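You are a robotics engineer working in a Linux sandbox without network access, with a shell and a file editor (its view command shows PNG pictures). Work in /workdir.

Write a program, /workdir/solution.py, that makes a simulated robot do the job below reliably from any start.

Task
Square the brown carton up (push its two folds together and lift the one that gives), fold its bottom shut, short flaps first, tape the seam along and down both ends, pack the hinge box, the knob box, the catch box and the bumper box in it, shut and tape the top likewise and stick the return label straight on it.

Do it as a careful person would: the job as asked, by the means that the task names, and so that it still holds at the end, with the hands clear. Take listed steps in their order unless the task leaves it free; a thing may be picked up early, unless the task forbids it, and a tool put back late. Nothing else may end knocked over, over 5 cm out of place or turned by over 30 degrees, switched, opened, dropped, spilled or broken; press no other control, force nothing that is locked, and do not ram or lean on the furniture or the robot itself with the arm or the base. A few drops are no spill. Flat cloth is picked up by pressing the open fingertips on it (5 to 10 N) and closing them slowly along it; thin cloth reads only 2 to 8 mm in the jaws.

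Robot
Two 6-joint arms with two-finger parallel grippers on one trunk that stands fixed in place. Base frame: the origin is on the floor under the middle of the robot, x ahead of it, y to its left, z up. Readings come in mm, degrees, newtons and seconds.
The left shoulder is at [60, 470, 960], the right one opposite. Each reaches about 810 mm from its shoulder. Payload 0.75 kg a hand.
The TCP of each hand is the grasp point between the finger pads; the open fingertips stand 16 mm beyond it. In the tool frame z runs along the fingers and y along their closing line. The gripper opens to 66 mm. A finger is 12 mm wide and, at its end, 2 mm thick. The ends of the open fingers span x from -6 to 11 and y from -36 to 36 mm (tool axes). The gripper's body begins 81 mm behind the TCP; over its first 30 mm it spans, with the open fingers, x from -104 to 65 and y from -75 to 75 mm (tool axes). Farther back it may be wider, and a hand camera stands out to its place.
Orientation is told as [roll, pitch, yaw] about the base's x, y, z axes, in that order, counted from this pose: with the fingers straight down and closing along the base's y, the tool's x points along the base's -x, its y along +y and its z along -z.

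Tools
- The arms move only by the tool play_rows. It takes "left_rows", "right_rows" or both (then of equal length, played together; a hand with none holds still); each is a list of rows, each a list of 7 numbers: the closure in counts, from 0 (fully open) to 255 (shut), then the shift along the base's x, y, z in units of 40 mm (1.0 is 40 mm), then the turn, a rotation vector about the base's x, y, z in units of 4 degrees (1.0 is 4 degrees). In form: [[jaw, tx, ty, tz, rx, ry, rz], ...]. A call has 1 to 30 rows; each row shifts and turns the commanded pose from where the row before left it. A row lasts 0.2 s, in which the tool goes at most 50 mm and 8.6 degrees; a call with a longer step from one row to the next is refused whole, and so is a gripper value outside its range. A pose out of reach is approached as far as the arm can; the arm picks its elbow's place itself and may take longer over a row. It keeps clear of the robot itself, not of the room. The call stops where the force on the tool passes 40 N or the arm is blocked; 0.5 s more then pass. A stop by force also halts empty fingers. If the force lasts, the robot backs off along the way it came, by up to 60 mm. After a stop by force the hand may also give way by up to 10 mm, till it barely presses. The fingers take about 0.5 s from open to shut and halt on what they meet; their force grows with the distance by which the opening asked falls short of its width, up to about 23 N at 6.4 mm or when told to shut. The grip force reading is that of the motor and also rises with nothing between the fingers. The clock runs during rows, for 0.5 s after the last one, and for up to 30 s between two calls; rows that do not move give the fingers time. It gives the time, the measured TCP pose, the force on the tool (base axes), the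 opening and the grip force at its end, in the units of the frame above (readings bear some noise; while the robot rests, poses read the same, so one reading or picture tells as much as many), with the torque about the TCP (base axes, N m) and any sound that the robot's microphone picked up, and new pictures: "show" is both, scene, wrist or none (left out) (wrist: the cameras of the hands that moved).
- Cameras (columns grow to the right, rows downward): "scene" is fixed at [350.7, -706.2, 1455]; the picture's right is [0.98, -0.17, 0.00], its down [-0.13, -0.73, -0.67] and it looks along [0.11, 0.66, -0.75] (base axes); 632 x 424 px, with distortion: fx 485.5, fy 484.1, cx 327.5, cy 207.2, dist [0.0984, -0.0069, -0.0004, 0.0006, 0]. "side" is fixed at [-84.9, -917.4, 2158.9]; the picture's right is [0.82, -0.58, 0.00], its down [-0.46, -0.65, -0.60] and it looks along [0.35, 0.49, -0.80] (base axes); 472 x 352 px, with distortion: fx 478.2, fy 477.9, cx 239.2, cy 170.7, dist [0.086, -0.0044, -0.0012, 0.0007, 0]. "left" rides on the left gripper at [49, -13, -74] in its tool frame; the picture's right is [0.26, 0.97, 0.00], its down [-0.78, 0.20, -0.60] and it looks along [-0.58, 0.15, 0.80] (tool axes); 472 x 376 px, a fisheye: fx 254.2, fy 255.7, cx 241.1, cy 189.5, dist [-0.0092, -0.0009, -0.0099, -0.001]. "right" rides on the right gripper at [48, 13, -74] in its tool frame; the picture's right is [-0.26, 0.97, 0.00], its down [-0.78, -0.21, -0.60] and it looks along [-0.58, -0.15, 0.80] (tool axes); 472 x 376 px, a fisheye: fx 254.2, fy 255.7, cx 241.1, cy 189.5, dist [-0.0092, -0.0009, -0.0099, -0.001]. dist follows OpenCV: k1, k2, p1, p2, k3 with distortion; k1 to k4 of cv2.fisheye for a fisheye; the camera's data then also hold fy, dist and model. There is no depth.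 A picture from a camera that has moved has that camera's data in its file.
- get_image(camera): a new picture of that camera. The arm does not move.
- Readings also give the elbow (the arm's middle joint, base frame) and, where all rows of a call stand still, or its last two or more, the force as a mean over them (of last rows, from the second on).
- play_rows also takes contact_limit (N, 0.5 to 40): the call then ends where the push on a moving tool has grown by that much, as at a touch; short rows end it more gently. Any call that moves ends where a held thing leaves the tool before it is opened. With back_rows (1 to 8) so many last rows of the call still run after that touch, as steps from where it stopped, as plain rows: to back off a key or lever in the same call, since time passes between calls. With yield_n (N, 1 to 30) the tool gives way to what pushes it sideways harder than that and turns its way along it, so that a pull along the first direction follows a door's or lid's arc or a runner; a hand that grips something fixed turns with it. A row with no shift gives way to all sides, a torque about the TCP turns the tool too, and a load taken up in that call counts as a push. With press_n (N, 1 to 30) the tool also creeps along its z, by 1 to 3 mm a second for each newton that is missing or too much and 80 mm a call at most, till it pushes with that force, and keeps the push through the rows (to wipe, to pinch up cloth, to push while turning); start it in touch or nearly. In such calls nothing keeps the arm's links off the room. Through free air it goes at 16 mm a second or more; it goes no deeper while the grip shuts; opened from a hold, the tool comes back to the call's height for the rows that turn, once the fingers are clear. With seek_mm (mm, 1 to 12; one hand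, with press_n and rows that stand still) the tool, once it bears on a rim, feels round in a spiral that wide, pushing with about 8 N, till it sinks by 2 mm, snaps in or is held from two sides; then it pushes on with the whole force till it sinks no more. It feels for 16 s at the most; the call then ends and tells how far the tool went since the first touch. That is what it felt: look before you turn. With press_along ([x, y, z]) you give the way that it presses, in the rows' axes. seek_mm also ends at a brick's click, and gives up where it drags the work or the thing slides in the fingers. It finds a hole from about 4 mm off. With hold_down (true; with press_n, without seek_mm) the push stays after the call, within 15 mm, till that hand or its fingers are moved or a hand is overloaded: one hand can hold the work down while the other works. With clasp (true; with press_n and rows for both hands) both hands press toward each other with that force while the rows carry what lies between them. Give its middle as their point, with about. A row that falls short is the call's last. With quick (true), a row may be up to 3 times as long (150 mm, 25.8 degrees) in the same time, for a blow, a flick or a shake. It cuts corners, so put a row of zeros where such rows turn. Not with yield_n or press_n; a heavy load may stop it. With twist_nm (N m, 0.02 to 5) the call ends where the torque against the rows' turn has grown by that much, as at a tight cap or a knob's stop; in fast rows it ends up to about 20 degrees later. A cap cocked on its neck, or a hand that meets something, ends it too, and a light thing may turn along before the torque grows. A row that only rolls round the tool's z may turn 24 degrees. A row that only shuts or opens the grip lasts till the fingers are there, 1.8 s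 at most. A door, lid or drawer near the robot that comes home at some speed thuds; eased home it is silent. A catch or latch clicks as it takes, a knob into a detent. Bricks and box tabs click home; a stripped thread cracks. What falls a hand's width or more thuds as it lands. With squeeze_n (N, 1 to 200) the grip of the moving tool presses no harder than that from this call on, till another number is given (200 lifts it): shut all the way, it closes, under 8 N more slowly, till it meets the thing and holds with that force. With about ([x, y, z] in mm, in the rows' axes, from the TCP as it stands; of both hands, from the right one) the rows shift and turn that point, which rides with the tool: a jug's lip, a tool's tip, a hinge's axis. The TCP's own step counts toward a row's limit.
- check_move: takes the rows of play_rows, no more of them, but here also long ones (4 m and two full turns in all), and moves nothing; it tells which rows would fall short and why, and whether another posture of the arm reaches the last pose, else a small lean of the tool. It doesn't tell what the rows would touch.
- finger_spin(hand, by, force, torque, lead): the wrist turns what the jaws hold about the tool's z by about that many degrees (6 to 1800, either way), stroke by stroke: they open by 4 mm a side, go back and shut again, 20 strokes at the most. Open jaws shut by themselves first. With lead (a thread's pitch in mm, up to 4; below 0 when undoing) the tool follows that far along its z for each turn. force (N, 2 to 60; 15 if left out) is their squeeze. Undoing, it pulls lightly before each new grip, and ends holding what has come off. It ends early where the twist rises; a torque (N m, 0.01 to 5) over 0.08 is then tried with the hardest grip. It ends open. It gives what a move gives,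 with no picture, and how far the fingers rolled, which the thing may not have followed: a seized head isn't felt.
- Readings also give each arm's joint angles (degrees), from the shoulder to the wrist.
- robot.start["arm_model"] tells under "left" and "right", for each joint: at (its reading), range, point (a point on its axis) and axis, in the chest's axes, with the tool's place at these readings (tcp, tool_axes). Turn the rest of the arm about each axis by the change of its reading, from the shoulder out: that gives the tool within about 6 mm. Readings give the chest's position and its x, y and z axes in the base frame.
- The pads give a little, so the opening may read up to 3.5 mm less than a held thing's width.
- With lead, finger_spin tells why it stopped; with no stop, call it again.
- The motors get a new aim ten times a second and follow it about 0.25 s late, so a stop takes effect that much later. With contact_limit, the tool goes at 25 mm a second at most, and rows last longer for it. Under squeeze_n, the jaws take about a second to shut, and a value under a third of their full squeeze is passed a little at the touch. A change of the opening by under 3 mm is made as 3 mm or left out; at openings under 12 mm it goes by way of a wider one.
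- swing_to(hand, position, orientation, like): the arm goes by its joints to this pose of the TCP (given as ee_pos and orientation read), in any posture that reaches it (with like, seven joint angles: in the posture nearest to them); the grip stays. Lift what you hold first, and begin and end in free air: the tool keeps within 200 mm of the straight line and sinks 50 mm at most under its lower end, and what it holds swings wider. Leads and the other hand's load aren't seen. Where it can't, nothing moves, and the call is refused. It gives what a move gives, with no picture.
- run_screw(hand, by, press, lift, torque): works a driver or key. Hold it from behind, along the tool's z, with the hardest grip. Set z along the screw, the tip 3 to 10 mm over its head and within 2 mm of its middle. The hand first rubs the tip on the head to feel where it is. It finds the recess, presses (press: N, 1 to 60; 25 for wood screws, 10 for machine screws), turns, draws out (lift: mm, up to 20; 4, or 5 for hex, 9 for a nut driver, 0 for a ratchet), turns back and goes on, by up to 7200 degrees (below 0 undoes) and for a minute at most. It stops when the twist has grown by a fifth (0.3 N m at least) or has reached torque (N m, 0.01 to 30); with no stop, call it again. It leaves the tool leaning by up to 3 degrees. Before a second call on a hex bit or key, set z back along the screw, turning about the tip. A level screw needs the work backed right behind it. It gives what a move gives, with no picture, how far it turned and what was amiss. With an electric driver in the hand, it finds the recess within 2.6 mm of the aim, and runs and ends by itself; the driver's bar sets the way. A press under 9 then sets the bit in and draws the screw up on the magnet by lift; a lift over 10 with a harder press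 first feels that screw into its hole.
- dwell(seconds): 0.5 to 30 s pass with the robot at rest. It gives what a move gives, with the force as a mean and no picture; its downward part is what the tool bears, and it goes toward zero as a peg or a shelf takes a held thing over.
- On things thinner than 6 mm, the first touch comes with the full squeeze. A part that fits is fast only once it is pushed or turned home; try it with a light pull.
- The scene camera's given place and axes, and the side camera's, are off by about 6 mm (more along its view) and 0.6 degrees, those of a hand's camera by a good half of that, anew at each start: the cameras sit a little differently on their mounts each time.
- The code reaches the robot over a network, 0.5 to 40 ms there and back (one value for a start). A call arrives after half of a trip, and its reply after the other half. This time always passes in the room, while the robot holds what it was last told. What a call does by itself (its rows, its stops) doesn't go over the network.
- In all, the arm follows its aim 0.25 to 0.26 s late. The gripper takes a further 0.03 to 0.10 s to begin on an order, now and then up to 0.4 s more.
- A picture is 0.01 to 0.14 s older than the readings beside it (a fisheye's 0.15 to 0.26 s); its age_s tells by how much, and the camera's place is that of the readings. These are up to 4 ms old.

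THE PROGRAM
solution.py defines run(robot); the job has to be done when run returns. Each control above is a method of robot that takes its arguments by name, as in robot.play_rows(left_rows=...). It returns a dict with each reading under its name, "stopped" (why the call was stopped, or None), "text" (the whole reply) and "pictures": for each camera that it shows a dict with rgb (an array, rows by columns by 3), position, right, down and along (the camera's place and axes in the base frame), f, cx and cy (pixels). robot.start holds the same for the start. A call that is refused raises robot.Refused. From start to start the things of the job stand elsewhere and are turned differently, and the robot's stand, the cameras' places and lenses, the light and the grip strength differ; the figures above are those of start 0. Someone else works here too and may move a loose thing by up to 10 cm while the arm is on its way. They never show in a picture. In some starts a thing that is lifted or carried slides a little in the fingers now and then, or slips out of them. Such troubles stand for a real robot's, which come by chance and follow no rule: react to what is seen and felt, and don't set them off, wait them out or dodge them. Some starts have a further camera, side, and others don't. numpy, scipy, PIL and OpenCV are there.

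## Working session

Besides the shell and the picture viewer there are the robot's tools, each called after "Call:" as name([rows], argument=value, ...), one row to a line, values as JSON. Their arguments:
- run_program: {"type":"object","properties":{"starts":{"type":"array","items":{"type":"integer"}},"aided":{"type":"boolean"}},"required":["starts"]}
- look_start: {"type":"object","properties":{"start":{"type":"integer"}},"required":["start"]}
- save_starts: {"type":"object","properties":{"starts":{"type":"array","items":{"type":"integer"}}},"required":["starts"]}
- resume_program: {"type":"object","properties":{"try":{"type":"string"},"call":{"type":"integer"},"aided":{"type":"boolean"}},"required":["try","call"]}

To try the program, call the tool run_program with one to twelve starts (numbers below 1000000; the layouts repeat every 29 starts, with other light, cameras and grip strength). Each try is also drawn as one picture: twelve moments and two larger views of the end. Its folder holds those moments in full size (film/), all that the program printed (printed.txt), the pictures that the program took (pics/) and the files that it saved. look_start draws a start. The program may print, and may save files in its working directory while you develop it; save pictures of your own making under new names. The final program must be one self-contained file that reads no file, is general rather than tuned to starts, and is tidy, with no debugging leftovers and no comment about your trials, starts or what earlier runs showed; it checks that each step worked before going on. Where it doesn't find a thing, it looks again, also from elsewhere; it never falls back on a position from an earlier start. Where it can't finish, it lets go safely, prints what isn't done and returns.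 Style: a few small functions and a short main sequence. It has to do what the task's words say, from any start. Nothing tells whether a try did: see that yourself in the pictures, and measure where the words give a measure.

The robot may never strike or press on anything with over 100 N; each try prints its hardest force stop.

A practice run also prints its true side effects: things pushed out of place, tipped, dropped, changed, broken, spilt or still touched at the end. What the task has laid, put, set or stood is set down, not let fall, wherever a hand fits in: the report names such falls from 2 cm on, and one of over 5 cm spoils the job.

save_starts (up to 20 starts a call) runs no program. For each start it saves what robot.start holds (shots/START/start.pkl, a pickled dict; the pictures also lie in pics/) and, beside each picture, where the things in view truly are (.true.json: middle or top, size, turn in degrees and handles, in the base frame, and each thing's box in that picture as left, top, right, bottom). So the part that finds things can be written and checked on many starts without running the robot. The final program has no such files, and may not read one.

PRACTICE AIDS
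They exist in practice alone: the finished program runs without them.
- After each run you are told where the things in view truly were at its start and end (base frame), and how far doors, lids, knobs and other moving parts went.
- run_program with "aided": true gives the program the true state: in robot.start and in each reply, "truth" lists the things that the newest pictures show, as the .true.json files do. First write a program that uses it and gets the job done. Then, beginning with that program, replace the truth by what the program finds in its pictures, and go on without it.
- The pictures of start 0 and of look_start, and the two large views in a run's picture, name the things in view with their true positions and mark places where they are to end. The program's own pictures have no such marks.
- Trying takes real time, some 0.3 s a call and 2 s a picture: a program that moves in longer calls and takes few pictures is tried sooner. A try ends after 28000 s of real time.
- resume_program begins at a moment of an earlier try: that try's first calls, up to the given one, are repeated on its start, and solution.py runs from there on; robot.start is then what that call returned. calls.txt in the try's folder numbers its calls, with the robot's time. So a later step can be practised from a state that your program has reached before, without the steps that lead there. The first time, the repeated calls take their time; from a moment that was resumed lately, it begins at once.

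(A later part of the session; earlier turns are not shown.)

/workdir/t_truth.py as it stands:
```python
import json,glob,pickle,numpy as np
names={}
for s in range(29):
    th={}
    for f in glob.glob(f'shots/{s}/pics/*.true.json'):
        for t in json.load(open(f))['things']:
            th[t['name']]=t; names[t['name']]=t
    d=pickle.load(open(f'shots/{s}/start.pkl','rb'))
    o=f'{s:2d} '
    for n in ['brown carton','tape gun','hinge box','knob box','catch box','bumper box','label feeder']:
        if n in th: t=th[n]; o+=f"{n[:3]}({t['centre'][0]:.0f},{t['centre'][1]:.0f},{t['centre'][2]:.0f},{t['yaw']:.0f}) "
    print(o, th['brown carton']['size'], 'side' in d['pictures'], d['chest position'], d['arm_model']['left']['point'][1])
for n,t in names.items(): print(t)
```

```bash
cd /workdir; sed -i "s/th\['brown carton'\]\['size'\]/th.get('brown carton',{}).get('size')/" t_truth.py; python3 t_truth.py
```

```text
 0 bro(426,-142,742,-74) hin(485,105,755,172) kno(460,200,760,-112) cat(572,-20,754,88) bum(546,325,752,-33) lab(689,210,777,-70)  [220.0, 101.0, 4.0] True [-0.0, 0.2, 960.0] [60.0, 470.0, 0.0]
 1 bro(450,-135,742,-90) hin(319,89,755,-163) kno(313,219,760,-121) cat(469,25,754,173) bum(478,203,752,130)  [220.0, 101.0, 4.0] True [-0.1, 0.1, 960.2] [60.0, 470.0, 0.0]
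 2 hin(336,65,755,13) kno(540,119,760,-12) cat(494,-44,754,0) bum(374,-51,752,-154)  None True [-0.1, 0.1, 960.1] [60.0, 470.0, 0.0]
 3 bro(450,-135,742,-90) hin(304,26,755,94) kno(441,60,760,-18) cat(573,20,754,36) bum(307,229,752,110) lab(596,155,777,-90)  [220.0, 101.0, 4.0] True [0.1, 0.1, 960.1] [60.0, 470.0, 0.0]
 4 bro(422,-201,742,-81) hin(344,6,755,-166) kno(459,131,760,-70) cat(465,-20,754,-64) bum(576,-27,752,15)  [220.0, 101.0, 4.0] True [-0.2, 0.0, 960.0] [60.0, 470.0, 0.0]
 5 bro(434,-287,742,-83) hin(326,-13,755,159) kno(405,160,760,106) cat(443,-32,754,75) bum(586,-101,752,124) lab(561,50,777,-90)  [220.0, 101.0, 4.0] True [0.0, -0.0, 960.0] [60.0, 470.0, 0.0]
 6 bro(493,-78,742,-79) hin(391,192,755,93) kno(530,343,760,-116) cat(477,127,754,36) bum(597,144,752,-108) lab(663,268,777,-75)  [220.0, 101.0, 4.0] True [-0.2, 0.1, 959.9] [60.0, 470.0, 0.0]
 7 hin(379,216,755,-174) kno(398,9,760,-101) cat(492,56,754,-119) bum(324,121,752,67)  None True [0.1, 0.0, 960.0] [60.0, 470.0, 0.0]
 8 bro(374,-151,742,-65) hin(313,222,755,-168) kno(487,284,760,-27) cat(561,-43,754,134) bum(510,140,752,-95)  [220.0, 101.0, 4.0] True [-0.0, -0.0, 959.9] [60.0, 470.0, 0.0]
 9 hin(611,-68,755,145) kno(355,-51,760,-116) cat(462,58,754,1) bum(452,-29,752,103)  None True [-0.3, -0.1, 960.0] [60.0, 470.0, 0.0]
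10 bro(469,-246,742,-76) hin(306,23,755,-85) kno(341,195,760,67) cat(407,23,754,-140) bum(451,-78,752,165)  [220.0, 101.0, 4.0] True [-0.1, -0.1, 959.9] [60.0, 470.0, 0.0]
11 bro(511,-177,742,-96) hin(353,87,755,-10) kno(451,185,760,151) cat(472,20,754,-93) bum(323,-9,752,85) lab(605,151,777,-68)  [220.0, 101.0, 4.0] True [-0.0, 0.0, 959.8] [60.0, 470.0, 0.0]
12 hin(479,29,755,161) kno(361,195,760,-60) cat(299,-64,754,93) bum(453,179,752,60) lab(654,134,777,-104)  None True [0.0, 0.1, 960.1] [60.0, 470.0, 0.0]
13 bro(518,-221,742,-89) hin(498,28,755,-95) kno(372,156,760,122) cat(396,14,754,169) bum(597,49,752,-164)  [220.0, 101.0, 4.0] True [0.1, -0.2, 960.2] [60.0, 470.0, 0.0]
14 bro(458,-8,742,-94) hin(306,136,755,-89) kno(482,251,760,-111) cat(328,253,754,-74) bum(385,160,752,-125) lab(636,181,777,-94)  [220.0, 101.0, 4.0] True [0.0, -0.1, 960.1] [60.0, 470.0, 0.0]
15 bro(428,-33,742,-80) hin(375,179,755,-167) kno(308,296,760,-29) cat(534,162,754,122) bum(419,286,752,-36) lab(556,320,777,-93)  [220.0, 101.0, 4.0] True [-0.1, -0.1, 959.9] [60.0, 470.0, 0.0]
16 bro(363,-314,742,-68) hin(572,-130,755,54) kno(420,-51,760,133) cat(406,128,754,-17) bum(292,-99,752,52)  [220.0, 101.0, 4.0] True [-0.2, 0.0, 959.9] [60.0, 470.0, 0.0]
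17 bro(382,-115,742,-66) hin(353,106,755,171) kno(459,246,760,112) cat(485,104,754,179) bum(609,89,752,161)  [220.0, 101.0, 4.0] True [-0.0, -0.0, 960.0] [60.0, 470.0, 0.0]
18 bro(418,-120,742,-69) hin(345,168,755,108) kno(524,306,760,90) cat(461,153,754,-69) bum(405,70,752,177)  [220.0, 101.0, 4.0] True [-0.1, 0.0, 959.9] [60.0, 470.0, 0.0]
19 bro(454,-170,742,-54) hin(547,23,755,12) kno(399,52,760,-135) cat(496,230,754,-48) bum(526,116,752,-15)  [220.0, 101.0, 4.0] True [-0.1, -0.1, 960.0] [60.0, 470.0, 0.0]
20 hin(400,75,755,4) kno(371,194,760,13) cat(525,44,754,118) bum(507,203,752,85) lab(646,155,777,-90)  None True [-0.2, -0.1, 960.0] [60.0, 470.0, 0.0]
21 bro(415,-151,742,-78) hin(333,44,755,-78) kno(344,241,760,56) cat(474,77,754,22) bum(453,182,752,44)  [220.0, 101.0, 4.0] True [0.1, -0.1, 960.0] [60.0, 470.0, 0.0]
22 bro(319,-41,742,-74) hin(409,166,755,-175) kno(333,383,760,152) cat(531,121,754,-169) bum(350,277,752,-70) lab(549,257,777,-84)  [220.0, 101.0, 4.0] True [0.2, -0.1, 960.1] [60.0, 470.0, 0.0]
23 bro(492,-111,742,-88) hin(374,48,755,-5) kno(365,218,760,-90) cat(482,92,754,91) bum(462,191,752,-96) lab(596,144,777,-81)  [220.0, 101.0, 4.0] True [0.1, -0.1, 960.1] [60.0, 470.0, 0.0]
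24 bro(462,-112,742,-62) hin(338,108,755,-157) kno(375,237,760,49) cat(458,134,754,-30) bum(476,239,752,82) lab(599,147,777,-63)  [220.0, 101.0, 4.0] True [-0.0, 0.1, 959.9] [60.0, 470.0, 0.0]
25 hin(416,255,755,137) kno(375,108,760,-165) cat(350,-179,754,-101) bum(386,3,752,175) lab(614,51,777,-119)  None True [-0.1, 0.1, 960.0] [60.0, 470.0, 0.0]
26 bro(383,-230,742,-70) hin(307,232,755,127) kno(307,79,760,-17) cat(443,84,754,-92) bum(405,-35,752,170)  [220.0, 101.0, 4.0] True [0.1, 0.0, 959.9] [60.0, 470.0, 0.0]
27 bro(456,-51,742,-80) hin(383,134,755,113) kno(572,221,760,-78) cat(533,123,754,-151) bum(485,248,752,-98) lab(694,186,777,-90)  [220.0, 101.0, 4.0] True [-0.1, 0.1, 960.0] [60.0, 470.0, 0.0]
28 bro(465,-239,742,-86) hin(407,-44,755,63) kno(358,110,760,-159) cat(516,-46,754,-79) bum(503,102,752,158)  [220.0, 101.0, 4.0] True [-0.0, -0.1, 960.0] [60.0, 470.0, 0.0]
{'name': 'brown carton', 'centre': [465.0, -239.0, 742.0], 'size': [220.0, 101.0, 4.0], 'yaw': -86.0, 'tilt': 0, 'foot_top_z': [740.0, 743.0]}
{'name': 'hinge box', 'centre': [407.0, -44.0, 755.0], 'size': [92.0, 50.0, 30.0], 'yaw': 63.0, 'tilt': 0, 'foot_top_z': [740.0, 770.0], 'box': [153, 108, 209, 169]}
{'name': 'brown carton inside', 'top': [420.0, -242.0, 818.0], 'size': [208.0, 138.0], 'yaw': -86.0}
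{'name': 'knob box', 'centre': [358.0, 110.0, 760.0], 'size': [78.0, 52.0, 40.0], 'yaw': -159.0, 'tilt': 0, 'foot_top_z': [740.0, 780.0], 'box': [255, 93, 299, 156]}
{'name': 'catch box', 'centre': [516.0, -46.0, 754.0], 'size': [70.0, 44.0, 28.0], 'yaw': -79.0, 'tilt': 0, 'foot_top_z': [740.0, 768.0], 'box': [152, 179, 195, 209]}
{'name': 'bumper box', 'centre': [503.0, 102.0, 752.0], 'size': [60.0, 40.0, 24.0], 'yaw': 158.0, 'tilt': 0, 'foot_top_z': [740.0, 764.0], 'box': [237, 178, 274, 216]}
{'name': 'return label', 'centre': [608.0, 89.0, 815.0], 'size': [76.0, 114.0, 0.0], 'yaw': -73.0, 'tilt': 0, 'foot_top_z': [814.0, 816.0], 'box': [214, 238, 262, 280]}
{'name': 'brown carton left bottom flap', 'centre': [378.0, -210.0, 748.0], 'handles': [[350.0, -236.0, 749.0]], 'moves': 'turns', 'axis': [0.07, -1.0, 0.03], 'pivot': [416.0, -207.0, 748.0], 'now': 0.0, 'shut_open': [90.0, 0.0], 'box': [50, 85, 129, 136]}
{'name': 'brown carton front bottom flap', 'centre': [376.0, -245.0, 742.0], 'handles': [[344.0, -212.0, 742.0]], 'moves': 'turns', 'axis': [-0.07, 1.0, 0.0], 'pivot': [414.0, -242.0, 742.0], 'now': 0.0, 'shut_open': [90.0, 0.0], 'box': [28, 78, 131, 139]}
{'name': 'brown carton left wall', 'centre': [462.0, -204.0, 748.0], 'moves': 'turns', 'axis': [-1.0, -0.07, 0.0], 'pivot': [468.0, -279.0, 749.0], 'now': 2.0, 'shut_open': [90.0, 0.0]}
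{'name': 'brown carton left top flap', 'centre': [547.0, -198.0, 748.0], 'handles': [[577.0, -195.0, 748.0]], 'moves': 'turns', 'axis': [-0.07, 1.0, -0.03], 'pivot': [509.0, -200.0, 748.0], 'now': 0.0, 'shut_open': [90.0, 0.0], 'box': [121, 184, 140, 212]}
{'name': 'label feeder', 'centre': [694.0, 186.0, 777.0], 'size': [120.0, 118.0, 75.0], 'yaw': -90.0, 'tilt': 0, 'foot_top_z': [740.0, 815.0], 'box': [110, 172, 194, 264]}
{'name': 'brown carton front top flap', 'centre': [553.0, -232.0, 742.0], 'handles': [[583.0, -230.0, 742.0]], 'moves': 'turns', 'axis': [0.07, -1.0, 0.0], 'pivot': [515.0, -235.0, 742.0], 'now': 0.0, 'shut_open': [90.0, 0.0]}
{'name': 'brown carton back bottom flap', 'centre': [387.0, -395.0, 751.0], 'handles': [[360.0, -432.0, 751.0]], 'moves': 'turns', 'axis': [0.07, -1.0, 0.0], 'pivot': [425.0, -392.0, 751.0], 'now': 0.0, 'shut_open': [90.0, 0.0], 'box': [-12, 85, 67, 148]}
{'name': 'brown carton back wall', 'centre': [476.0, -388.0, 751.0], 'moves': 'turns', 'axis': [-1.0, -0.07, 0.0], 'pivot': [484.0, -498.0, 749.0], 'now': 178.0, 'shut_open': [90.0, 0.0], 'box': [-1, 126, 58, 149]}
{'name': 'brown carton right bottom flap', 'centre': [403.0, -248.0, 744.0], 'handles': [[370.0, -229.0, 744.0]], 'moves': 'turns', 'axis': [-0.17, 0.98, -0.03], 'pivot': [441.0, -242.0, 744.0], 'now': -0.0, 'shut_open': [90.0, 0.0]}
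{'name': 'brown carton right wall', 'centre': [487.0, -234.0, 744.0], 'moves': 'turns', 'axis': [-0.99, -0.17, 0.0], 'pivot': [474.0, -160.0, 743.0], 'now': 2.0, 'shut_open': [90.0, 0.0]}
{'name': 'brown carton back top flap', 'centre': [564.0, -382.0, 751.0], 'handles': [[594.0, -380.0, 751.0]], 'moves': 'turns', 'axis': [-0.07, 1.0, 0.0], 'pivot': [526.0, -385.0, 751.0], 'now': 0.0, 'shut_open': [90.0, 0.0]}
{'name': 'blue tape gun', 'centre': [565.0, -587.0, 769.0], 'size': [307.0, 125.0, 58.0], 'yaw': 21.0, 'tilt': 0, 'foot_top_z': [740.0, 798.0], 'handles': [[484.0, -636.0, 769.0]], 'box': [-35, 120, 22, 226]}
{'name': 'leaflet', 'centre': [754.0, -83.0, 873.0], 'size': [420.0, 193.0, 265.0], 'yaw': -84.0, 'tilt': 0, 'foot_top_z': [740.0, 1005.0]}
{'name': 'brown carton right top flap', 'centre': [572.0, -373.0, 744.0], 'handles': [[601.0, -380.0, 744.0]], 'moves': 'turns', 'axis': [-0.23, -0.97, 0.03], 'pivot': [535.0, -364.0, 744.0], 'now': -0.0, 'shut_open': [90.0, 0.0]}
```

```bash
cd /workdir; cat > t_view.py <<'E'
import pickle,cv2,numpy as np,sys
ims=[]
for s in range(12,29):
    d=pickle.load(open(f'shots/{s}/start.pkl','rb'))
    im=d['pictures']['scene']['rgb'][:,:,::-1].copy()
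    cv2.putText(im,str(s),(5,25),0,1,(0,0,255),2)
    print(s,list(d['pictures']),im.shape,d['pictures']['scene']['position'],d['pictures']['scene']['f'],d['left_ee_pos'],d['right_ee_pos'],d['left_orientation'],d['right_orientation'])
    ims.append(cv2.resize(im,(632,424)))
ims.append(ims[0]*0)
cv2.imwrite('v/b.png',np.vstack([np.hstack(ims[i:i+3]) for i in range(0,9,3)]))
cv2.imwrite('v/c.png',np.vstack([np.hstack(ims[i:i+3]) for i in range(9,18,3)]))
E
python3 t_view.py
```

```text
12 ['scene', 'right', 'left', 'side'] (424, 632, 3) [ 173.3 -725.1 1615.8] 522.8 [341.5, 85.7, 989.1] [309.5, -169.9, 1070.4] [0.7, 0.7, -0.2] [-0.7, 0.5, 0.2]
13 ['scene', 'right', 'left', 'side'] (424, 632, 3) [ 280.6 -857.7 1442.3] 529.4 [280.4, 68.1, 1070.6] [399.8, -285.4, 974.2] [0.9, 0.5, -0.2] [-0.5, 0.7, 0.2]
14 ['scene', 'right', 'left', 'side'] (424, 632, 3) [ 160.8  912.4 1648.8] 568.6 [358.0, 215.7, 1051.8] [349.0, -50.1, 1027.0] [0.7, 0.6, -0.2] [-0.8, 0.6, 0.2]
15 ['scene', 'right', 'left', 'side'] (424, 632, 3) [ 575.2 -712.4 1385.8] 456.6 [401.8, 297.7, 1072.1] [339.2, -97.8, 1015.5] [0.4, 0.7, -0.1] [-0.8, 0.6, 0.2]
16 ['scene', 'right', 'left', 'side'] (424, 632, 3) [  55.  -854.9 1405.6] 568.6 [288.2, 2.3, 1060.5] [354.5, -352.2, 987.4] [0.9, 0.4, -0.3] [-0.2, 0.6, 0.2]
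17 ['scene', 'right', 'left', 'side'] (424, 632, 3) [ 152.  -717.9 1429.7] 510.0 [311.1, 167.8, 1071.6] [330.7, -122.1, 1018.3] [0.7, 0.6, -0.2] [-0.7, 0.4, 0.1]
18 ['scene', 'right', 'left', 'side'] (424, 632, 3) [-268.6  695.7 2011.3] 568.6 [316.8, 724.8, 997.7] [395.5, -130.3, 970.8] [-1.1, 1.1, 0.2] [-0.7, 0.6, 0.3]
19 ['scene', 'right', 'left', 'side'] (424, 632, 3) [  63.5  882.7 1528.8] 568.6 [340.2, 92.7, 982.1] [403.3, -239.2, 978.7] [0.8, 0.5, -0.2] [-0.5, 0.6, 0.1]
20 ['scene', 'right', 'left', 'side'] (424, 632, 3) [  33.  -957.2 2247.8] 568.6 [327.0, 132.7, 1023.9] [378.9, -173.2, 1001.0] [0.7, 0.6, -0.1] [-0.6, 0.6, 0.2]
21 ['scene', 'right', 'left', 'side'] (424, 632, 3) [ 296.6 -686.6 1535.3] 464.6 [321.0, 148.0, 1040.9] [388.4, -150.5, 977.3] [0.7, 0.6, -0.1] [-0.6, 0.7, 0.3]
22 ['scene', 'right', 'left', 'side'] (424, 632, 3) [  75.3 -687.2 1411.5] 514.3 [368.1, 283.5, 1007.1] [283.7, -52.9, 1029.5] [0.4, 0.6, -0.1] [-0.6, 0.3, 0.2]
23 ['scene', 'right', 'left', 'side'] (424, 632, 3) [ 278.1  689.1 1365.7] 530.7 [274.3, 90.4, 1057.0] [261.4, -123.1, 1076.7] [0.9, 0.5, -0.3] [-0.8, 0.4, 0.2]
24 ['scene', 'right', 'left', 'side'] (424, 632, 3) [  116.4 -1029.1  1525.9] 568.6 [313.4, 163.4, 1044.5] [334.7, -111.0, 1039.2] [0.7, 0.5, -0.2] [-0.7, 0.5, 0.3]
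25 ['scene', 'right', 'left', 'side'] (424, 632, 3) [ -76.6  842.9 2199.1] 568.6 [391.3, 142.1, 974.1] [348.1, -230.8, 1052.0] [0.6, 0.7, -0.1] [-0.5, 0.6, 0.1]
26 ['scene', 'right', 'left', 'side'] (424, 632, 3) [ 343.   497.4 1554. ] 410.6 [281.5, 65.0, 1077.5] [394.4, -349.9, 972.4] [0.8, 0.4, -0.2] [-0.2, 0.7, 0.1]
27 ['scene', 'right', 'left', 'side'] (424, 632, 3) [   42.4 -1134.7  1982.7] 568.6 [444.8, 287.8, 1009.2] [327.2, -131.3, 1020.7] [0.4, 0.7, -0.1] [-0.7, 0.5, 0.3]
28 ['scene', 'right', 'left', 'side'] (424, 632, 3) [  63.  -576.6 1642.8] 491.4 [284.5, 44.7, 1050.0] [451.9, -392.4, 978.3] [0.8, 0.5, -0.3] [-0.3, 0.8, 0.1]
```

View /workdir/v/b.png

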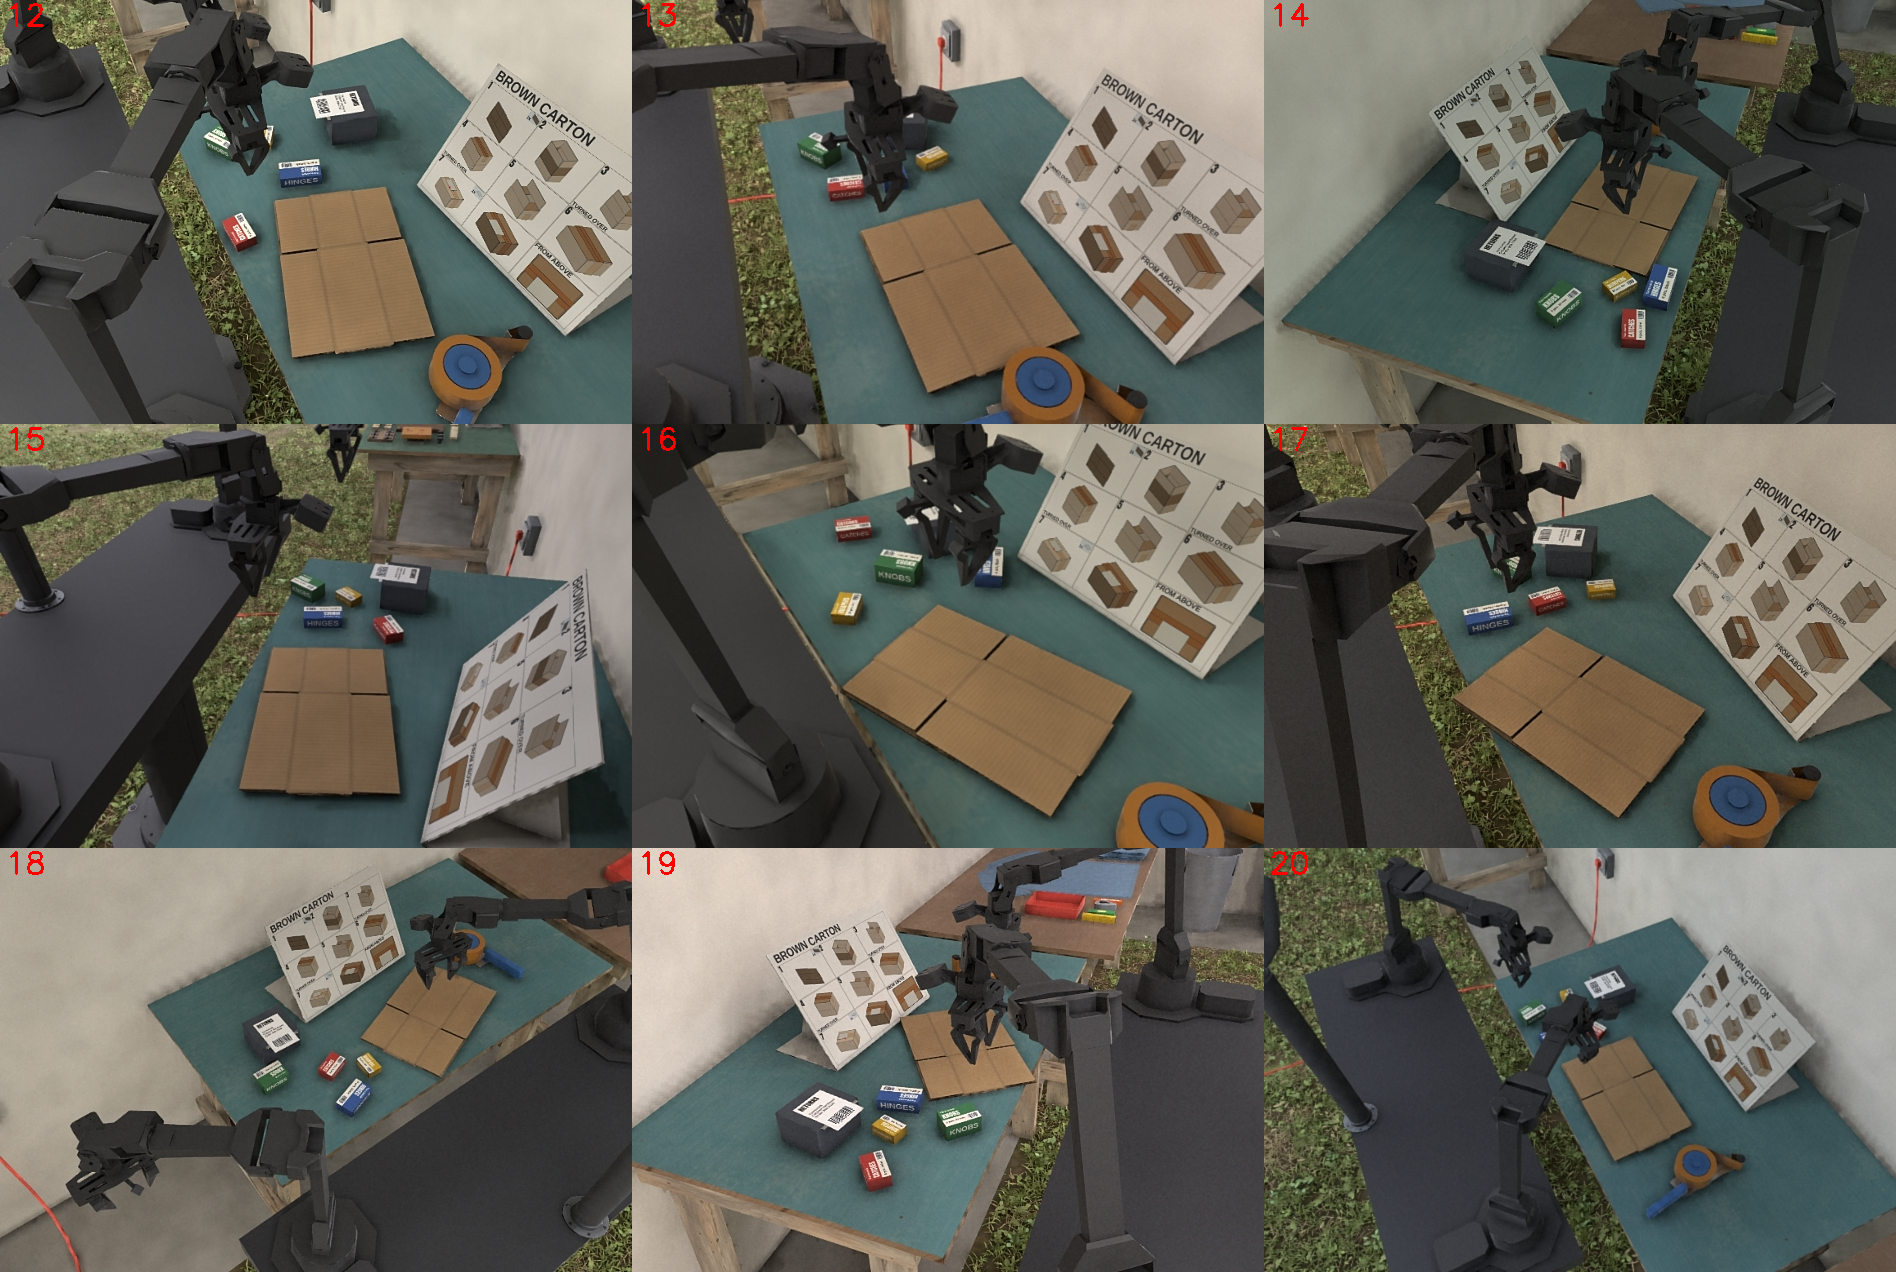

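View /workdir/v/c.png

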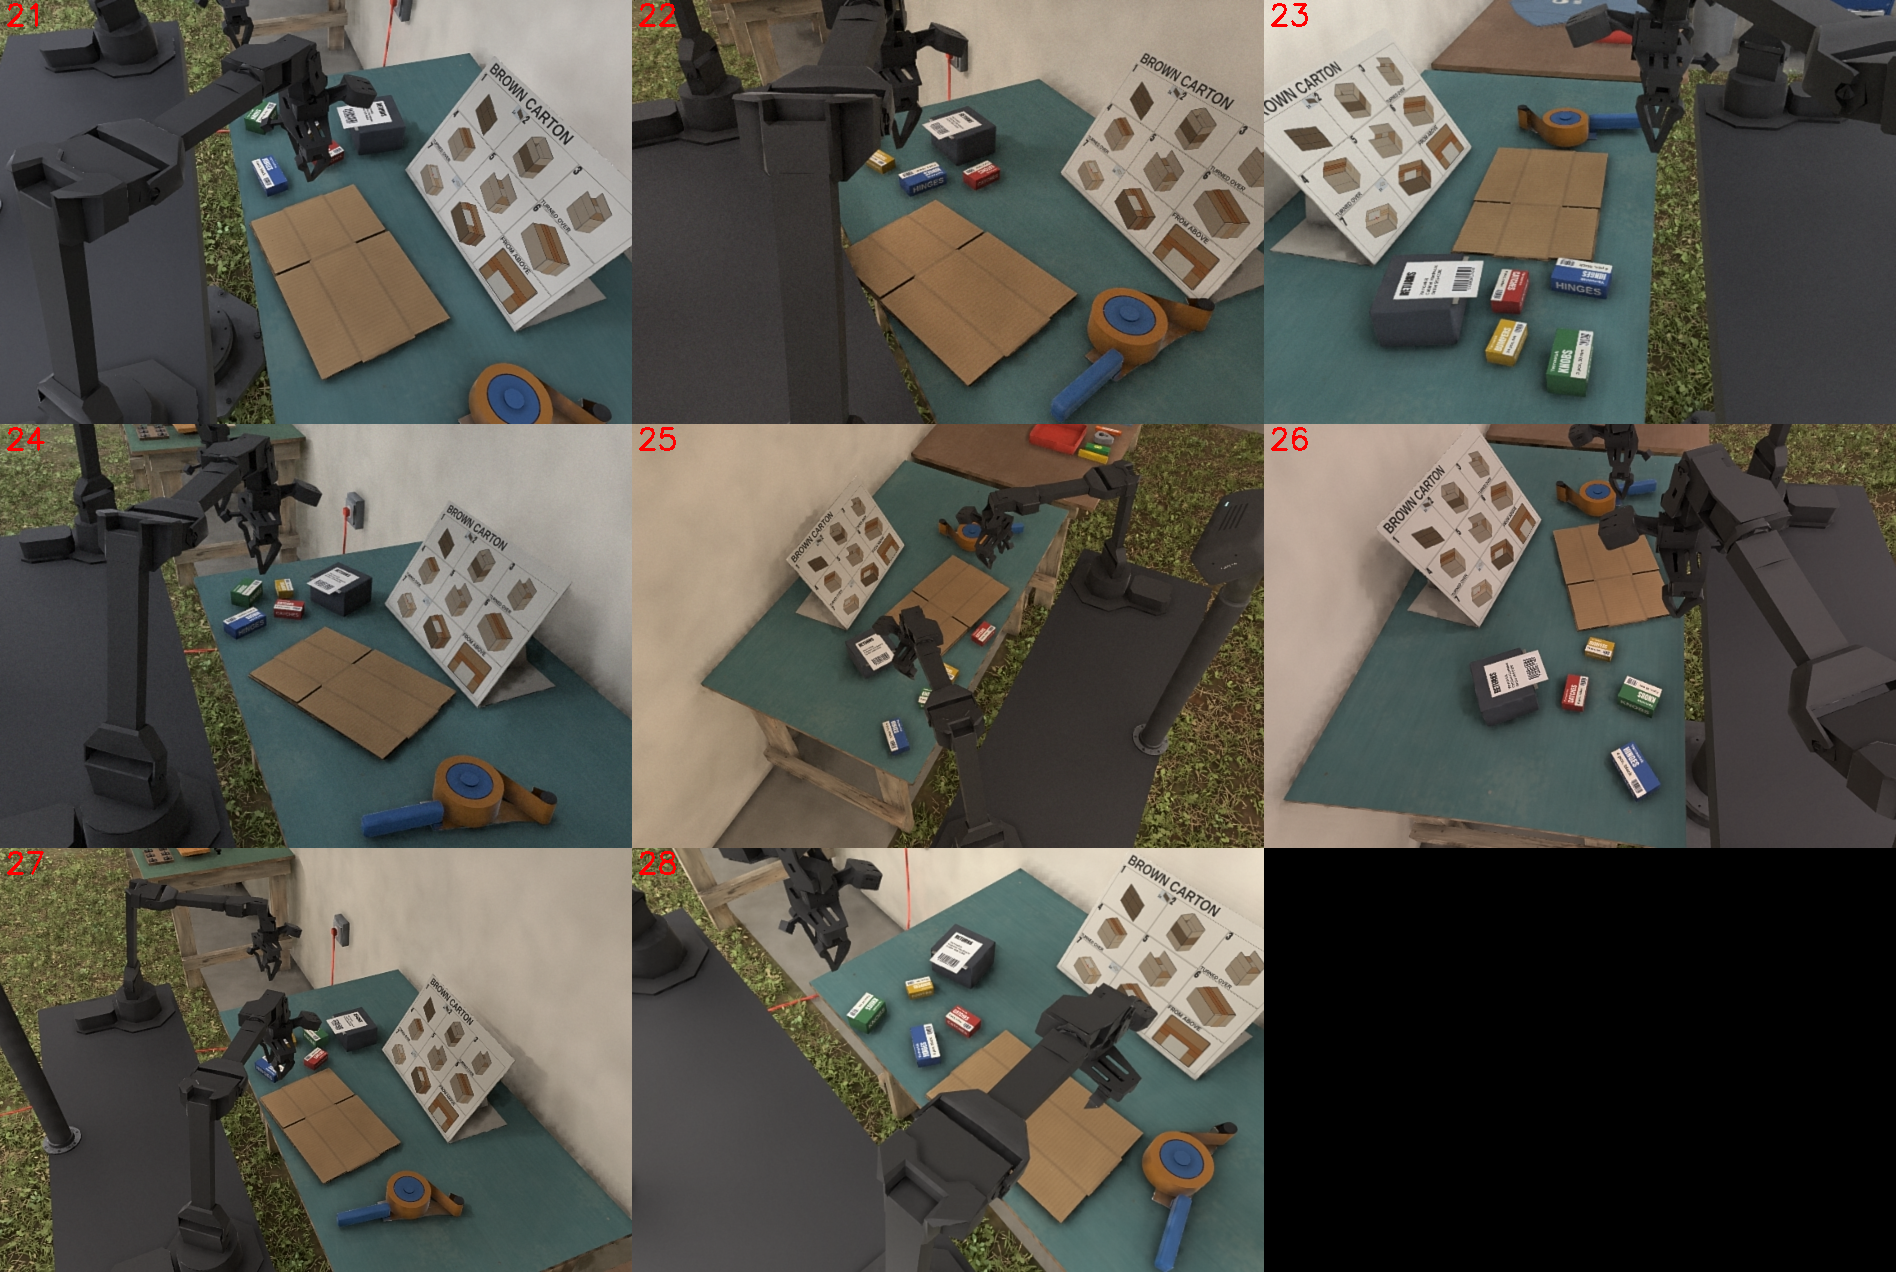

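```bash
cd /workdir; cat > solution.py <<'E'
import numpy as np, cv2, pickle
from scipy.spatial.transform import Rotation as Rot
R0=np.diag([-1.,1,-1])
def rot(o): return Rot.from_euler('xyz',o,degrees=True).as_matrix()@R0
def run(robot):
    s=robot.start
    for t in s.get('truth',[]): print(t)
    st={'r':s}
    def go(h,p,o,jaw=0,show=None):
        r=st['r']; p0=np.array(r[h+'_ee_pos']); Ra=rot(r[h+'_orientation'])
        d=np.array(p)-p0; w=Rot.from_matrix(rot(o)@Ra.T).as_rotvec(degrees=True)
        n=int(max(np.linalg.norm(d)/35,np.linalg.norm(w)/7))+1
        rows=[[jaw,*(d/n/40),*(w/n/4)]]*n
        kw={h+'_rows':[list(map(float,x)) for x in rows]}
        if show: kw['show']=show
        r=robot.play_rows(**kw); st['r']=r
        print(h,p,o,'->',r[h+'_ee_pos'],r[h+'_orientation'],r[h+'_contact_force'],r['stopped'],r['time_s'])
        return r
    r=go('right',[560,-230,960],[0,-25,0],show='both')
    print(r['text']); print(r.keys())
    r=go('right',[560,-230,960],[0,-25,0])
    r=go('right',[560,-230,960],[0,-25,0])
    r=go('right',[620,-230,1000],[0,-25,0],show='wrist')
    r=go('right',[620,-130,1000],[0,-25,0],show='wrist')
    r=go('right',[560,-530,900],[0,20,0],show='wrist')
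    r=go('right',[600,-530,860],[0,20,0],show='wrist')
    r=go('right',[600,-600,800],[50,0,0],show='wrist')
    r=go('right',[600,-600,950],[0,0,0])
    r=go('left',[640,200,900],[0,0,0],show='wrist')
    r=go('left',[570,170,830],[0,-40,20],show='both')
    print(r['text'])
    print(robot.check_move(left_rows=[[0,10,0,0,0,0,0]]))
    print([a for a in dir(robot) if not a.startswith('_')])
E
```

```text
(no output)
```

Call:
run_program(starts=[0], aided=true)

```text
start 0: the program ran to its end; ended at 18 s after 12 calls; force stops 0; side effects: none; picture: runs/003_start0/film.png
truly, at the start (base frame, mm): brown carton middle [426.0, -142.0, 742.0], turned -74.0 degrees; hinge box middle [485.0, 105.0, 755.0], turned 172.0 degrees; brown carton inside top [384.0, -154.0, 818.0], turned -74.0 degrees; knob box middle [460.0, 200.0, 760.0], turned -112.0 degrees; catch box middle [572.0, -20.0, 754.0], turned 88.0 degrees; bumper box middle [546.0, 325.0, 752.0], turned -33.0 degrees; return label middle [665.0, 201.0, 815.0], turned -70.0 degrees; brown carton left bottom flap middle [335.0, -132.0, 748.0], turned to 0.0 degrees (shut 90.0, open 0.0); brown carton front bottom flap middle [341.0, -167.0, 742.0], turned to 0.0 degrees (shut 90.0, open 0.0); brown carton left wall middle [417.0, -108.0, 748.0], turned to 2.0 degrees (shut 90.0, open 0.0); brown carton left top flap middle [498.0, -84.0, 748.0], turned to 0.0 degrees (shut 90.0, open 0.0); label feeder middle [689.0, 210.0, 777.0], turned -70.0 degrees; brown carton front top flap middle [512.0, -117.0, 742.0], turned to 0.0 degrees (shut 90.0, open 0.0); brown carton back bottom flap middle [383.0, -310.0, 751.0], turned to 0.0 degrees (shut 90.0, open 0.0); brown carton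 back wall middle [468.0, -286.0, 751.0], turned to 178.0 degrees (shut 90.0, open 0.0); brown carton right bottom flap middle [396.0, -343.0, 744.0], turned to -0.0 degrees (shut 90.0, open 0.0)
truly, at the end (base frame, mm): hinge box middle [485.0, 105.0, 755.0], turned 172.0 degrees; brown carton inside top [384.0, -154.0, 818.0], turned -74.0 degrees; knob box middle [460.0, 200.0, 760.0], turned -112.0 degrees; catch box middle [572.0, -20.0, 754.0], turned 88.0 degrees; bumper box middle [546.0, 325.0, 752.0], turned -33.0 degrees; return label middle [665.0, 201.0, 815.0], turned -70.0 degrees; label feeder middle [689.0, 210.0, 777.0], turned -70.0 degrees; blue tape gun middle [578.0, -456.0, 769.0], turned 29.0 degrees; brown carton left top flap middle [498.0, -84.0, 748.0], turned to 0.0 degrees (shut 90.0, open 0.0); brown carton front top flap middle [512.0, -117.0, 742.0], turned to 0.0 degrees (shut 90.0, open 0.0); brown carton left wall middle [417.0, -108.0, 748.0], turned to 2.0 degrees (shut 90.0, open 0.0); brown carton right wall middle [478.0, -320.0, 744.0], turned to 2.0 degrees (shut 90.0, open 0.0); brown carton right bottom flap middle [396.0, -343.0, 744.0], turned to -0.0 degrees (shut 90.0, open 0.0); brown carton back wall middle [468.0, -286.0, 751.0], turned to 178.0 degrees (shut 90.0, open 0.0); brown carton back top flap middle [554.0, -261.0, 751.0], turned to 0.0 degrees (shut 90.0, open 0.0); brown carton left bottom flap middle [335.0, -132.0, 748.0], turned to 0.0 degrees (shut 90.0, open 0.0)
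truly, parts that move: brown carton left bottom flap turns from 90 (shut) to 0 (open) degrees: 0 at the start, 0 to 0 on the way, 0 at the end; brown carton front bottom flap turns from 90 (shut) to 0 (open) degrees: 0 at the start, 0 to 0 on the way, 0 at the end; brown carton left wall turns from 90 (shut) to 0 (open) degrees: 2 at the start, 2 to 2 on the way, 2 at the end; brown carton left top flap turns from 90 (shut) to 0 (open) degrees: 0 at the start, 0 to 0 on the way, 0 at the end; brown carton front top flap turns from 90 (shut) to 0 (open) degrees: 0 at the start, 0 to 0 on the way, 0 at the end; brown carton back bottom flap turns from 90 (shut) to 0 (open) degrees: 0 at the start, 0 to 0 on the way, 0 at the end; brown carton back wall turns from 90 (shut) to 0 (open) degrees: 178 at the start, 178 to 178 on the way, 178 at the end; brown carton right bottom flap turns from 90 (shut) to 0 (open) degrees: -0 at the start, -0 to -0 on the way, -0 at the end
name': 'catch box', 'centre': [572.0, -20.0, 754.0], 'size': [70.0, 44.0, 28.0], 'yaw': 88.0, 'tilt': 0, 'foot_top_z': [740.0, 768.0]}, {'name': 'bumper box', 'centre': [546.0, 325.0, 752.0], 'size': [60.0, 40.0, 24.0], 'yaw': -33.0, 'tilt': 0, 'foot_top_z': [740.0, 764.0]}, {'name': 'return label', 'centre': [665.0, 201.0, 815.0], 'size': [76.0, 114.0, 0.0], 'yaw': -70.0, 'tilt': 0, 'foot_top_z': [814.0, 816.0]}, {'name': 'label feeder', 'centre': [689.0, 210.0, 777.0], 'size': [120.0, 118.0, 75.0], 'yaw': -70.0, 'tilt': 0, 'foot_top_z': [740.0, 815.0]}, {'name': 'blue tape gun', 'centre': [578.0, -456.0, 769.0], 'size': [307.0, 125.0, 58.0], 'yaw': 29.0, 'tilt': 0, 'foot_top_z': [740.0, 798.0], 'handles': [[504.0, -516.0, 769.0]]}, {'name': 'brown carton left top flap', 'centre': [498.0, -84.0, 748.0],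 'handles': [[527.0, -76.0, 748.0]], 'moves': 'turns', 'axis': [-0.28, 0.96, -0.03], 'pivot': [462.0, -95.0, 748.0], 'now': 0.0, 'shut_open': [90.0, 0.0]}, {'name': 'brown carton front top flap', 'centre': [512.0, -117.0, 742.0], 'handles': [[540.0, -109.0, 742.0]], 'moves': 'turns', 'axis': [0.28, -0.96, 0.0], 'pivot': [475.0, -128.0, 742.0], 'now': 0.0, 'shut_open': [90.0, 0.0]}, {'name': 'brown carton left wall', 'centre': [417.0, -108.0, 748.0], 'moves': 'turns', 'axis': [-0.96, -0.28, 0.0], 'pivot': [438.0, -180.0, 749.0], 'now': 2.0, 'shut_open': [90.0, 0.0]}, {'name': 'brown carton right wall', 'centre': [478.0, -320.0, 744.0], 'moves': 'turns', 'axis': [-0.96, -0.28, 0.0], 'pivot': [457.0, -247.0, 743.0], 'now': 2.0, 'shut_open': [90.0, 0.0]}, {'name': 'brown carton right bottom flap', 'centre': [396.0, -343.0, 744.0], 'handles': [[361.0, -328.0, 744.0]], 'moves': 'turns', 'axis': [-0.28, 0.96, -0.03], 'pivot': [433.0, -332.0, 744.0], 'now': -0.0, 'shut_open': [90.0, 0.0]}, {'name': 'brown carton back wall', 'centre': [468.0, -286.0, 751.0], 'moves': 'turns', 'axis': [-0.96, -0.28, 0.0], 'pivot': [499.0, -391.0, 749.0], 'now': 178.0, 'shut_open': [90.0, 0.0]}, {'name': 'brown carton back top flap', 'centre': [554.0, -261.0, 751.0], 'handles': [[582.0, -253.0, 751.0]], 'moves': 'turns', 'axis': [-0.28, 0.96, 0.0], 'pivot': [517.0, -272.0, 751.0], 'now': 0.0, 'shut_open': [90.0, 0.0]}, {'name': 'brown carton left bottom flap', 'centre': [335.0, -132.0, 748.0], 'handles': [[313.0, -163.0, 749.0]], 'moves': 'turns', 'axis': [0.28, -0.96, 0.03], 'pivot': [372.0, -121.0, 748.0], 'now': 0.0, 'shut_open': [90.0, 0.0]}], 'pictures': {}}
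['Refused', 'start']
```

```bash
cd /workdir; ls -R runs; cd runs/003_start0; cat calls.txt | cut -c1-300; cut -c1-400 printed.txt | tail -n +17
```

```text
runs:
003_start0

runs/003_start0:
calls.txt
film
film.png
pics
printed.txt
solution.py

runs/003_start0/film:
00_0s.png
01_0s.png
02_3s.png
03_3s.png
04_9s.png
05_9s.png
06_16s.png
07_16s.png
08_18s.png
09_18s.png
10_18s.png
11_18s.png

runs/003_start0/pics:
000_left.json
000_left.png
000_right.json
000_right.png
000_scene.json
000_scene.png
000_side.json
000_side.png
001_right.json
001_right.png
001_scene.json
001_scene.png
004_right.json
004_right.png
005_right.json
005_right.png
006_right.json
006_right.png
008_right.json
008_right.png
009_right.json
009_right.png
011_left.json
011_left.png
013_left.json
013_left.png
013_scene.json
013_scene.png
1 2.6 s play_rows
2 3.4 s play_rows
3 4.2 s play_rows
4 5.3 s play_rows
5 6.5 s play_rows
6 9.2 s play_rows
7 10.2 s play_rows
8 12.2 s play_rows
9 14.1 s play_rows
10 15.8 s play_rows
11 17.9 s play_rows
12 17.9 s check_move
right [560, -230, 960] [0, -25, 0] -> [555.5, -232.6, 957.8] [0.3, -24.0, 0.1] [-6.1, -3.2, 0.3] None 2.6
time_s: 2.6
left_ee_pos: [387.7, 153.6, 976.1]
left_orientation: [0.7, 0.7, -0.2]
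left_contact_force: [-2.6, 2.8, -2.5]
left_ft_torque: [-0.11, -0.05, 0.0]
left_gripper_width: 66.0
left_grasp_force: 0.2
left_joint angles: [44.0, 20.8, 0.0, 77.6, 0.0, 82.6, 43.7]
left_elbow: [177.0, 357.0, 1218.9]
right_ee_pos: [555.5, -232.6, 957.8]
right_orientation: [0.3, -24.0, 0.1]
right_contact_force: [-6.1, -3.2, 0.3]
right_ft_torque: [-0.09, 0.14, -0.07]
right_gripper_width: 66.0
right_grasp_force: 0.1
right_joint angles: [29.7, 25.8, 0.0, 76.5, -13.5, 57.2, 34.8]
right_elbow: [220.1, -379.2, 1204.0]
right joints allow a turn about the tool's z of: [140.0, -210.0]
chest position: [-0.0, 0.2, 960.0]
chest axes: [[1.0, 0.0, 0.0], [0.0, 1.0, 0.0], [0.0, 0.0, 1.0]]
dict_keys(['stopped', 'text', 'time_s', 'left_ee_pos', 'left_orientation', 'left_contact_force', 'left_ft_torque', 'left_gripper_width', 'left_grasp_force', 'left_joint angles', 'left_elbow', 'right_ee_pos', 'right_orientation', 'right_contact_force', 'right_ft_torque', 'right_gripper_width', 'right_grasp_force', 'right_joint angles', 'right_elbow', "right joints allow a turn about the tool's z of
right [560, -230, 960] [0, -25, 0] -> [561.7, -230.1, 960.1] [0.1, -25.1, 0.1] [-5.9, -3.1, -0.6] None 3.4
right [560, -230, 960] [0, -25, 0] -> [561.3, -229.0, 960.3] [0.0, -25.2, 0.2] [-0.4, -0.8, 0.7] None 4.2
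right [620, -230, 1000] [0, -25, 0] -> [620.2, -228.7, 998.3] [0.2, -25.0, -0.2] [-8.1, -4.7, -1.5] None 5.3
right [620, -130, 1000] [0, -25, 0] -> [619.3, -165.6, 999.9] [0.1, -25.0, 0.1] [-3.5, -2.6, 0.0] None 6.5
right [560, -530, 900] [0, 20, 0] -> [559.0, -532.4, 902.9] [0.4, 19.7, -0.8] [-10.8, 1.0, -1.4] None 9.2
right [600, -530, 860] [0, 20, 0] -> [585.2, -529.2, 873.0] [0.4, 19.9, 0.1] [-6.3, 0.0, 0.1] None 10.2
right [600, -600, 800] [50, 0, 0] -> [595.4, -587.2, 813.2] [41.0, 3.7, 0.5] [-0.4, -0.9, 1.5] None 12.2
right [600, -600, 950] [0, 0, 0] -> [601.9, -597.7, 933.7] [1.0, 1.7, 1.0] [10.0, -2.2, 0.6] None 14.1
left [640, 200, 900] [0, 0, 0] -> [570.8, 187.1, 920.7] [-0.2, 0.0, 0.2] [-6.5, 2.8, 0.0] None 15.8
left [570, 170, 830] [0, -40, 20] -> [569.4, 170.7, 832.2] [0.4, -39.9, 19.5] [1.1, -1.0, 2.7] None 17.9
time_s: 17.9
left_ee_pos: [569.4, 170.7, 832.2]
left_orientation: [0.4, -39.9, 19.5]
left_contact_force: [1.1, -1.0, 2.7]
left_ft_torque: [0.06, 0.07, 0.09]
left_gripper_width: 66.0
left_grasp_force: 0.1
left_joint angles: [41.4, 45.3, 0.0, 73.2, -46.8, 50.6, 88.3]
left_elbow: [251.0, 300.8, 1128.9]
right_ee_pos: [602.4, -598.5, 936.4]
right_orientation: [0.8, 1.3, 1.0]
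right_contact_force: [11.2, -2.9, 0.9]
right_ft_torque: [0.05, 0.1, -0.01]
right_gripper_width: 66.0
right_grasp_force: 0.1
right_joint angles: [-13.5, 48.1, 0.0, 38.1, 0.5, 95.3, -14.5]
right_elbow: [316.0, -531.1, 1116.2]
left joints allow a turn about the tool's z of: [260.0, -80.0]
chest position: [-0.0, 0.2, 960.0]
chest axes: [[1.0, 0.0, 0.0], [0.0, 1.0, 0.0], [0.0, 0.0, 1.0]]
{'stopped': None, 'text': 'left hand would fall short: row 1 (row 1: joint 2 at its end (1 is at the shoulder); short by 293.0 mm and 0.0 degrees; no clear posture reaches the last pose from here)', 'left hand would fall short': 'row 1 (row 1: joint 2 at its end (1 is at the shoulder); short by 293.0 mm and 0.0 degrees; no clear posture reaches the last pose from here)', 'truth': [{'name': 'hinge 
['Refused', 'start']
```

View /workdir/runs/003_start0/film.png

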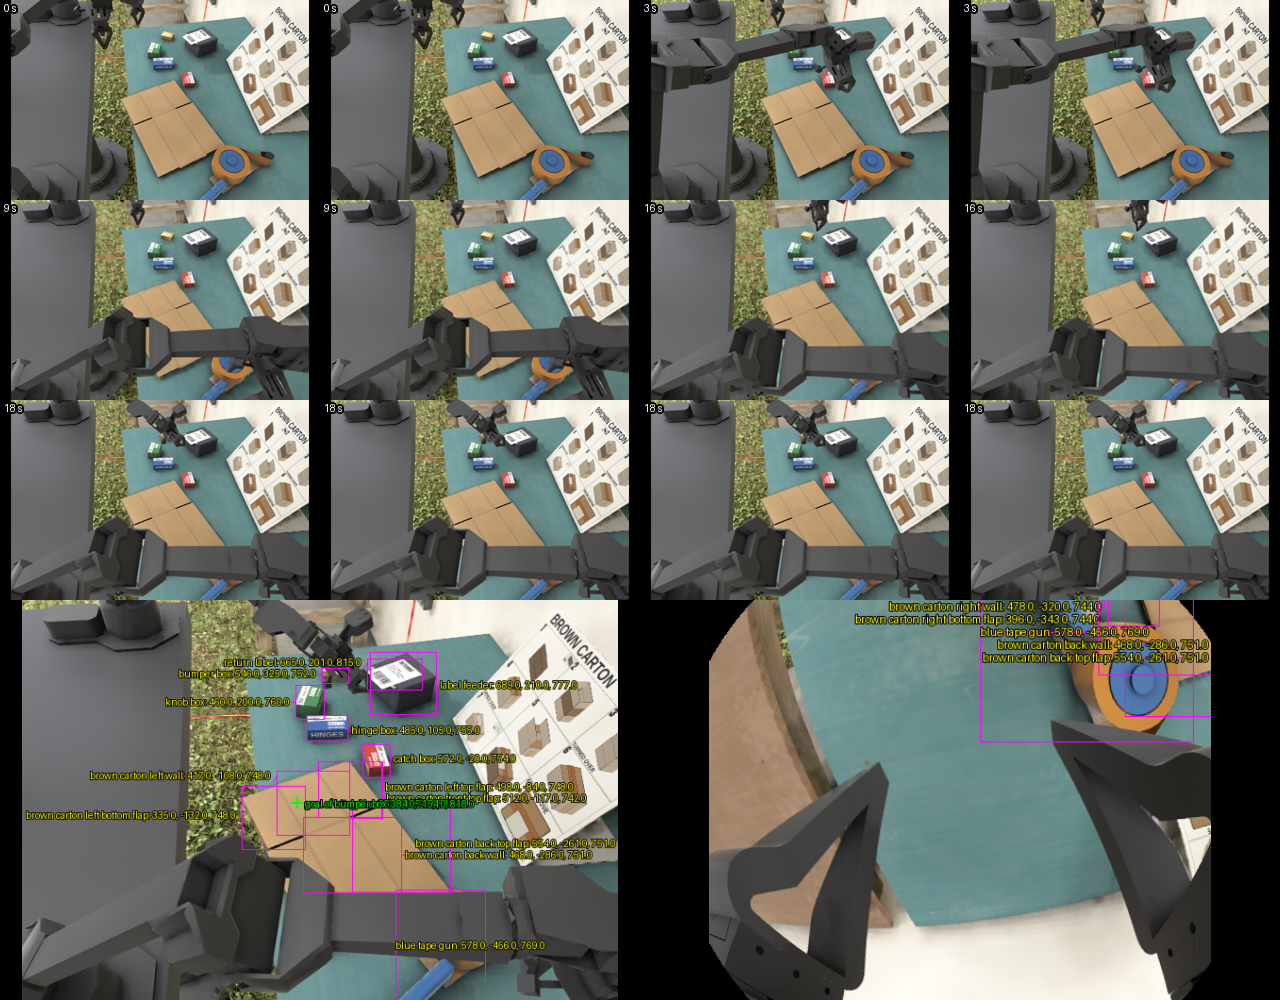

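```bash
cd /workdir; cat > mont.py <<'E'
import sys,cv2,numpy as np,glob
# mont.py out cols scale files...   (hand pictures are turned upright)
out,cols,sc=sys.argv[1],int(sys.argv[2]),float(sys.argv[3]); fs=sys.argv[4:]
ims=[]
for f in fs:
    im=cv2.imread(f)
    if im is None: continue
    if 'left' in f.split('/')[-1] or 'right' in f.split('/')[-1]: im=cv2.rotate(im,cv2.ROTATE_180)
    im=cv2.resize(im,None,fx=sc,fy=sc,interpolation=cv2.INTER_CUBIC if sc>1 else cv2.INTER_AREA)
    cv2.putText(im,f.split('/')[-1][:-4],(3,14),0,0.5,(0,0,0),3);cv2.putText(im,f.split('/')[-1][:-4],(3,14),0,0.5,(0,255,255),1)
    ims.append(im)
H=max(i.shape[0] for i in ims);W=max(i.shape[1] for i in ims)
ims=[cv2.copyMakeBorder(i,0,H-i.shape[0],0,W-i.shape[1],0) for i in ims]
while len(ims)%cols: ims.append(ims[0]*0)
cv2.imwrite(out,np.vstack([np.hstack(ims[i:i+cols]) for i in range(0,len(ims),cols)]))
E
P=runs/003_start0/pics; python3 mont.py v/a.png 2 2 $P/001_right.png $P/004_right.png $P/006_right.png $P/008_right.png $P/011_left.png $P/013_left.png
```

```text
(no output)
```

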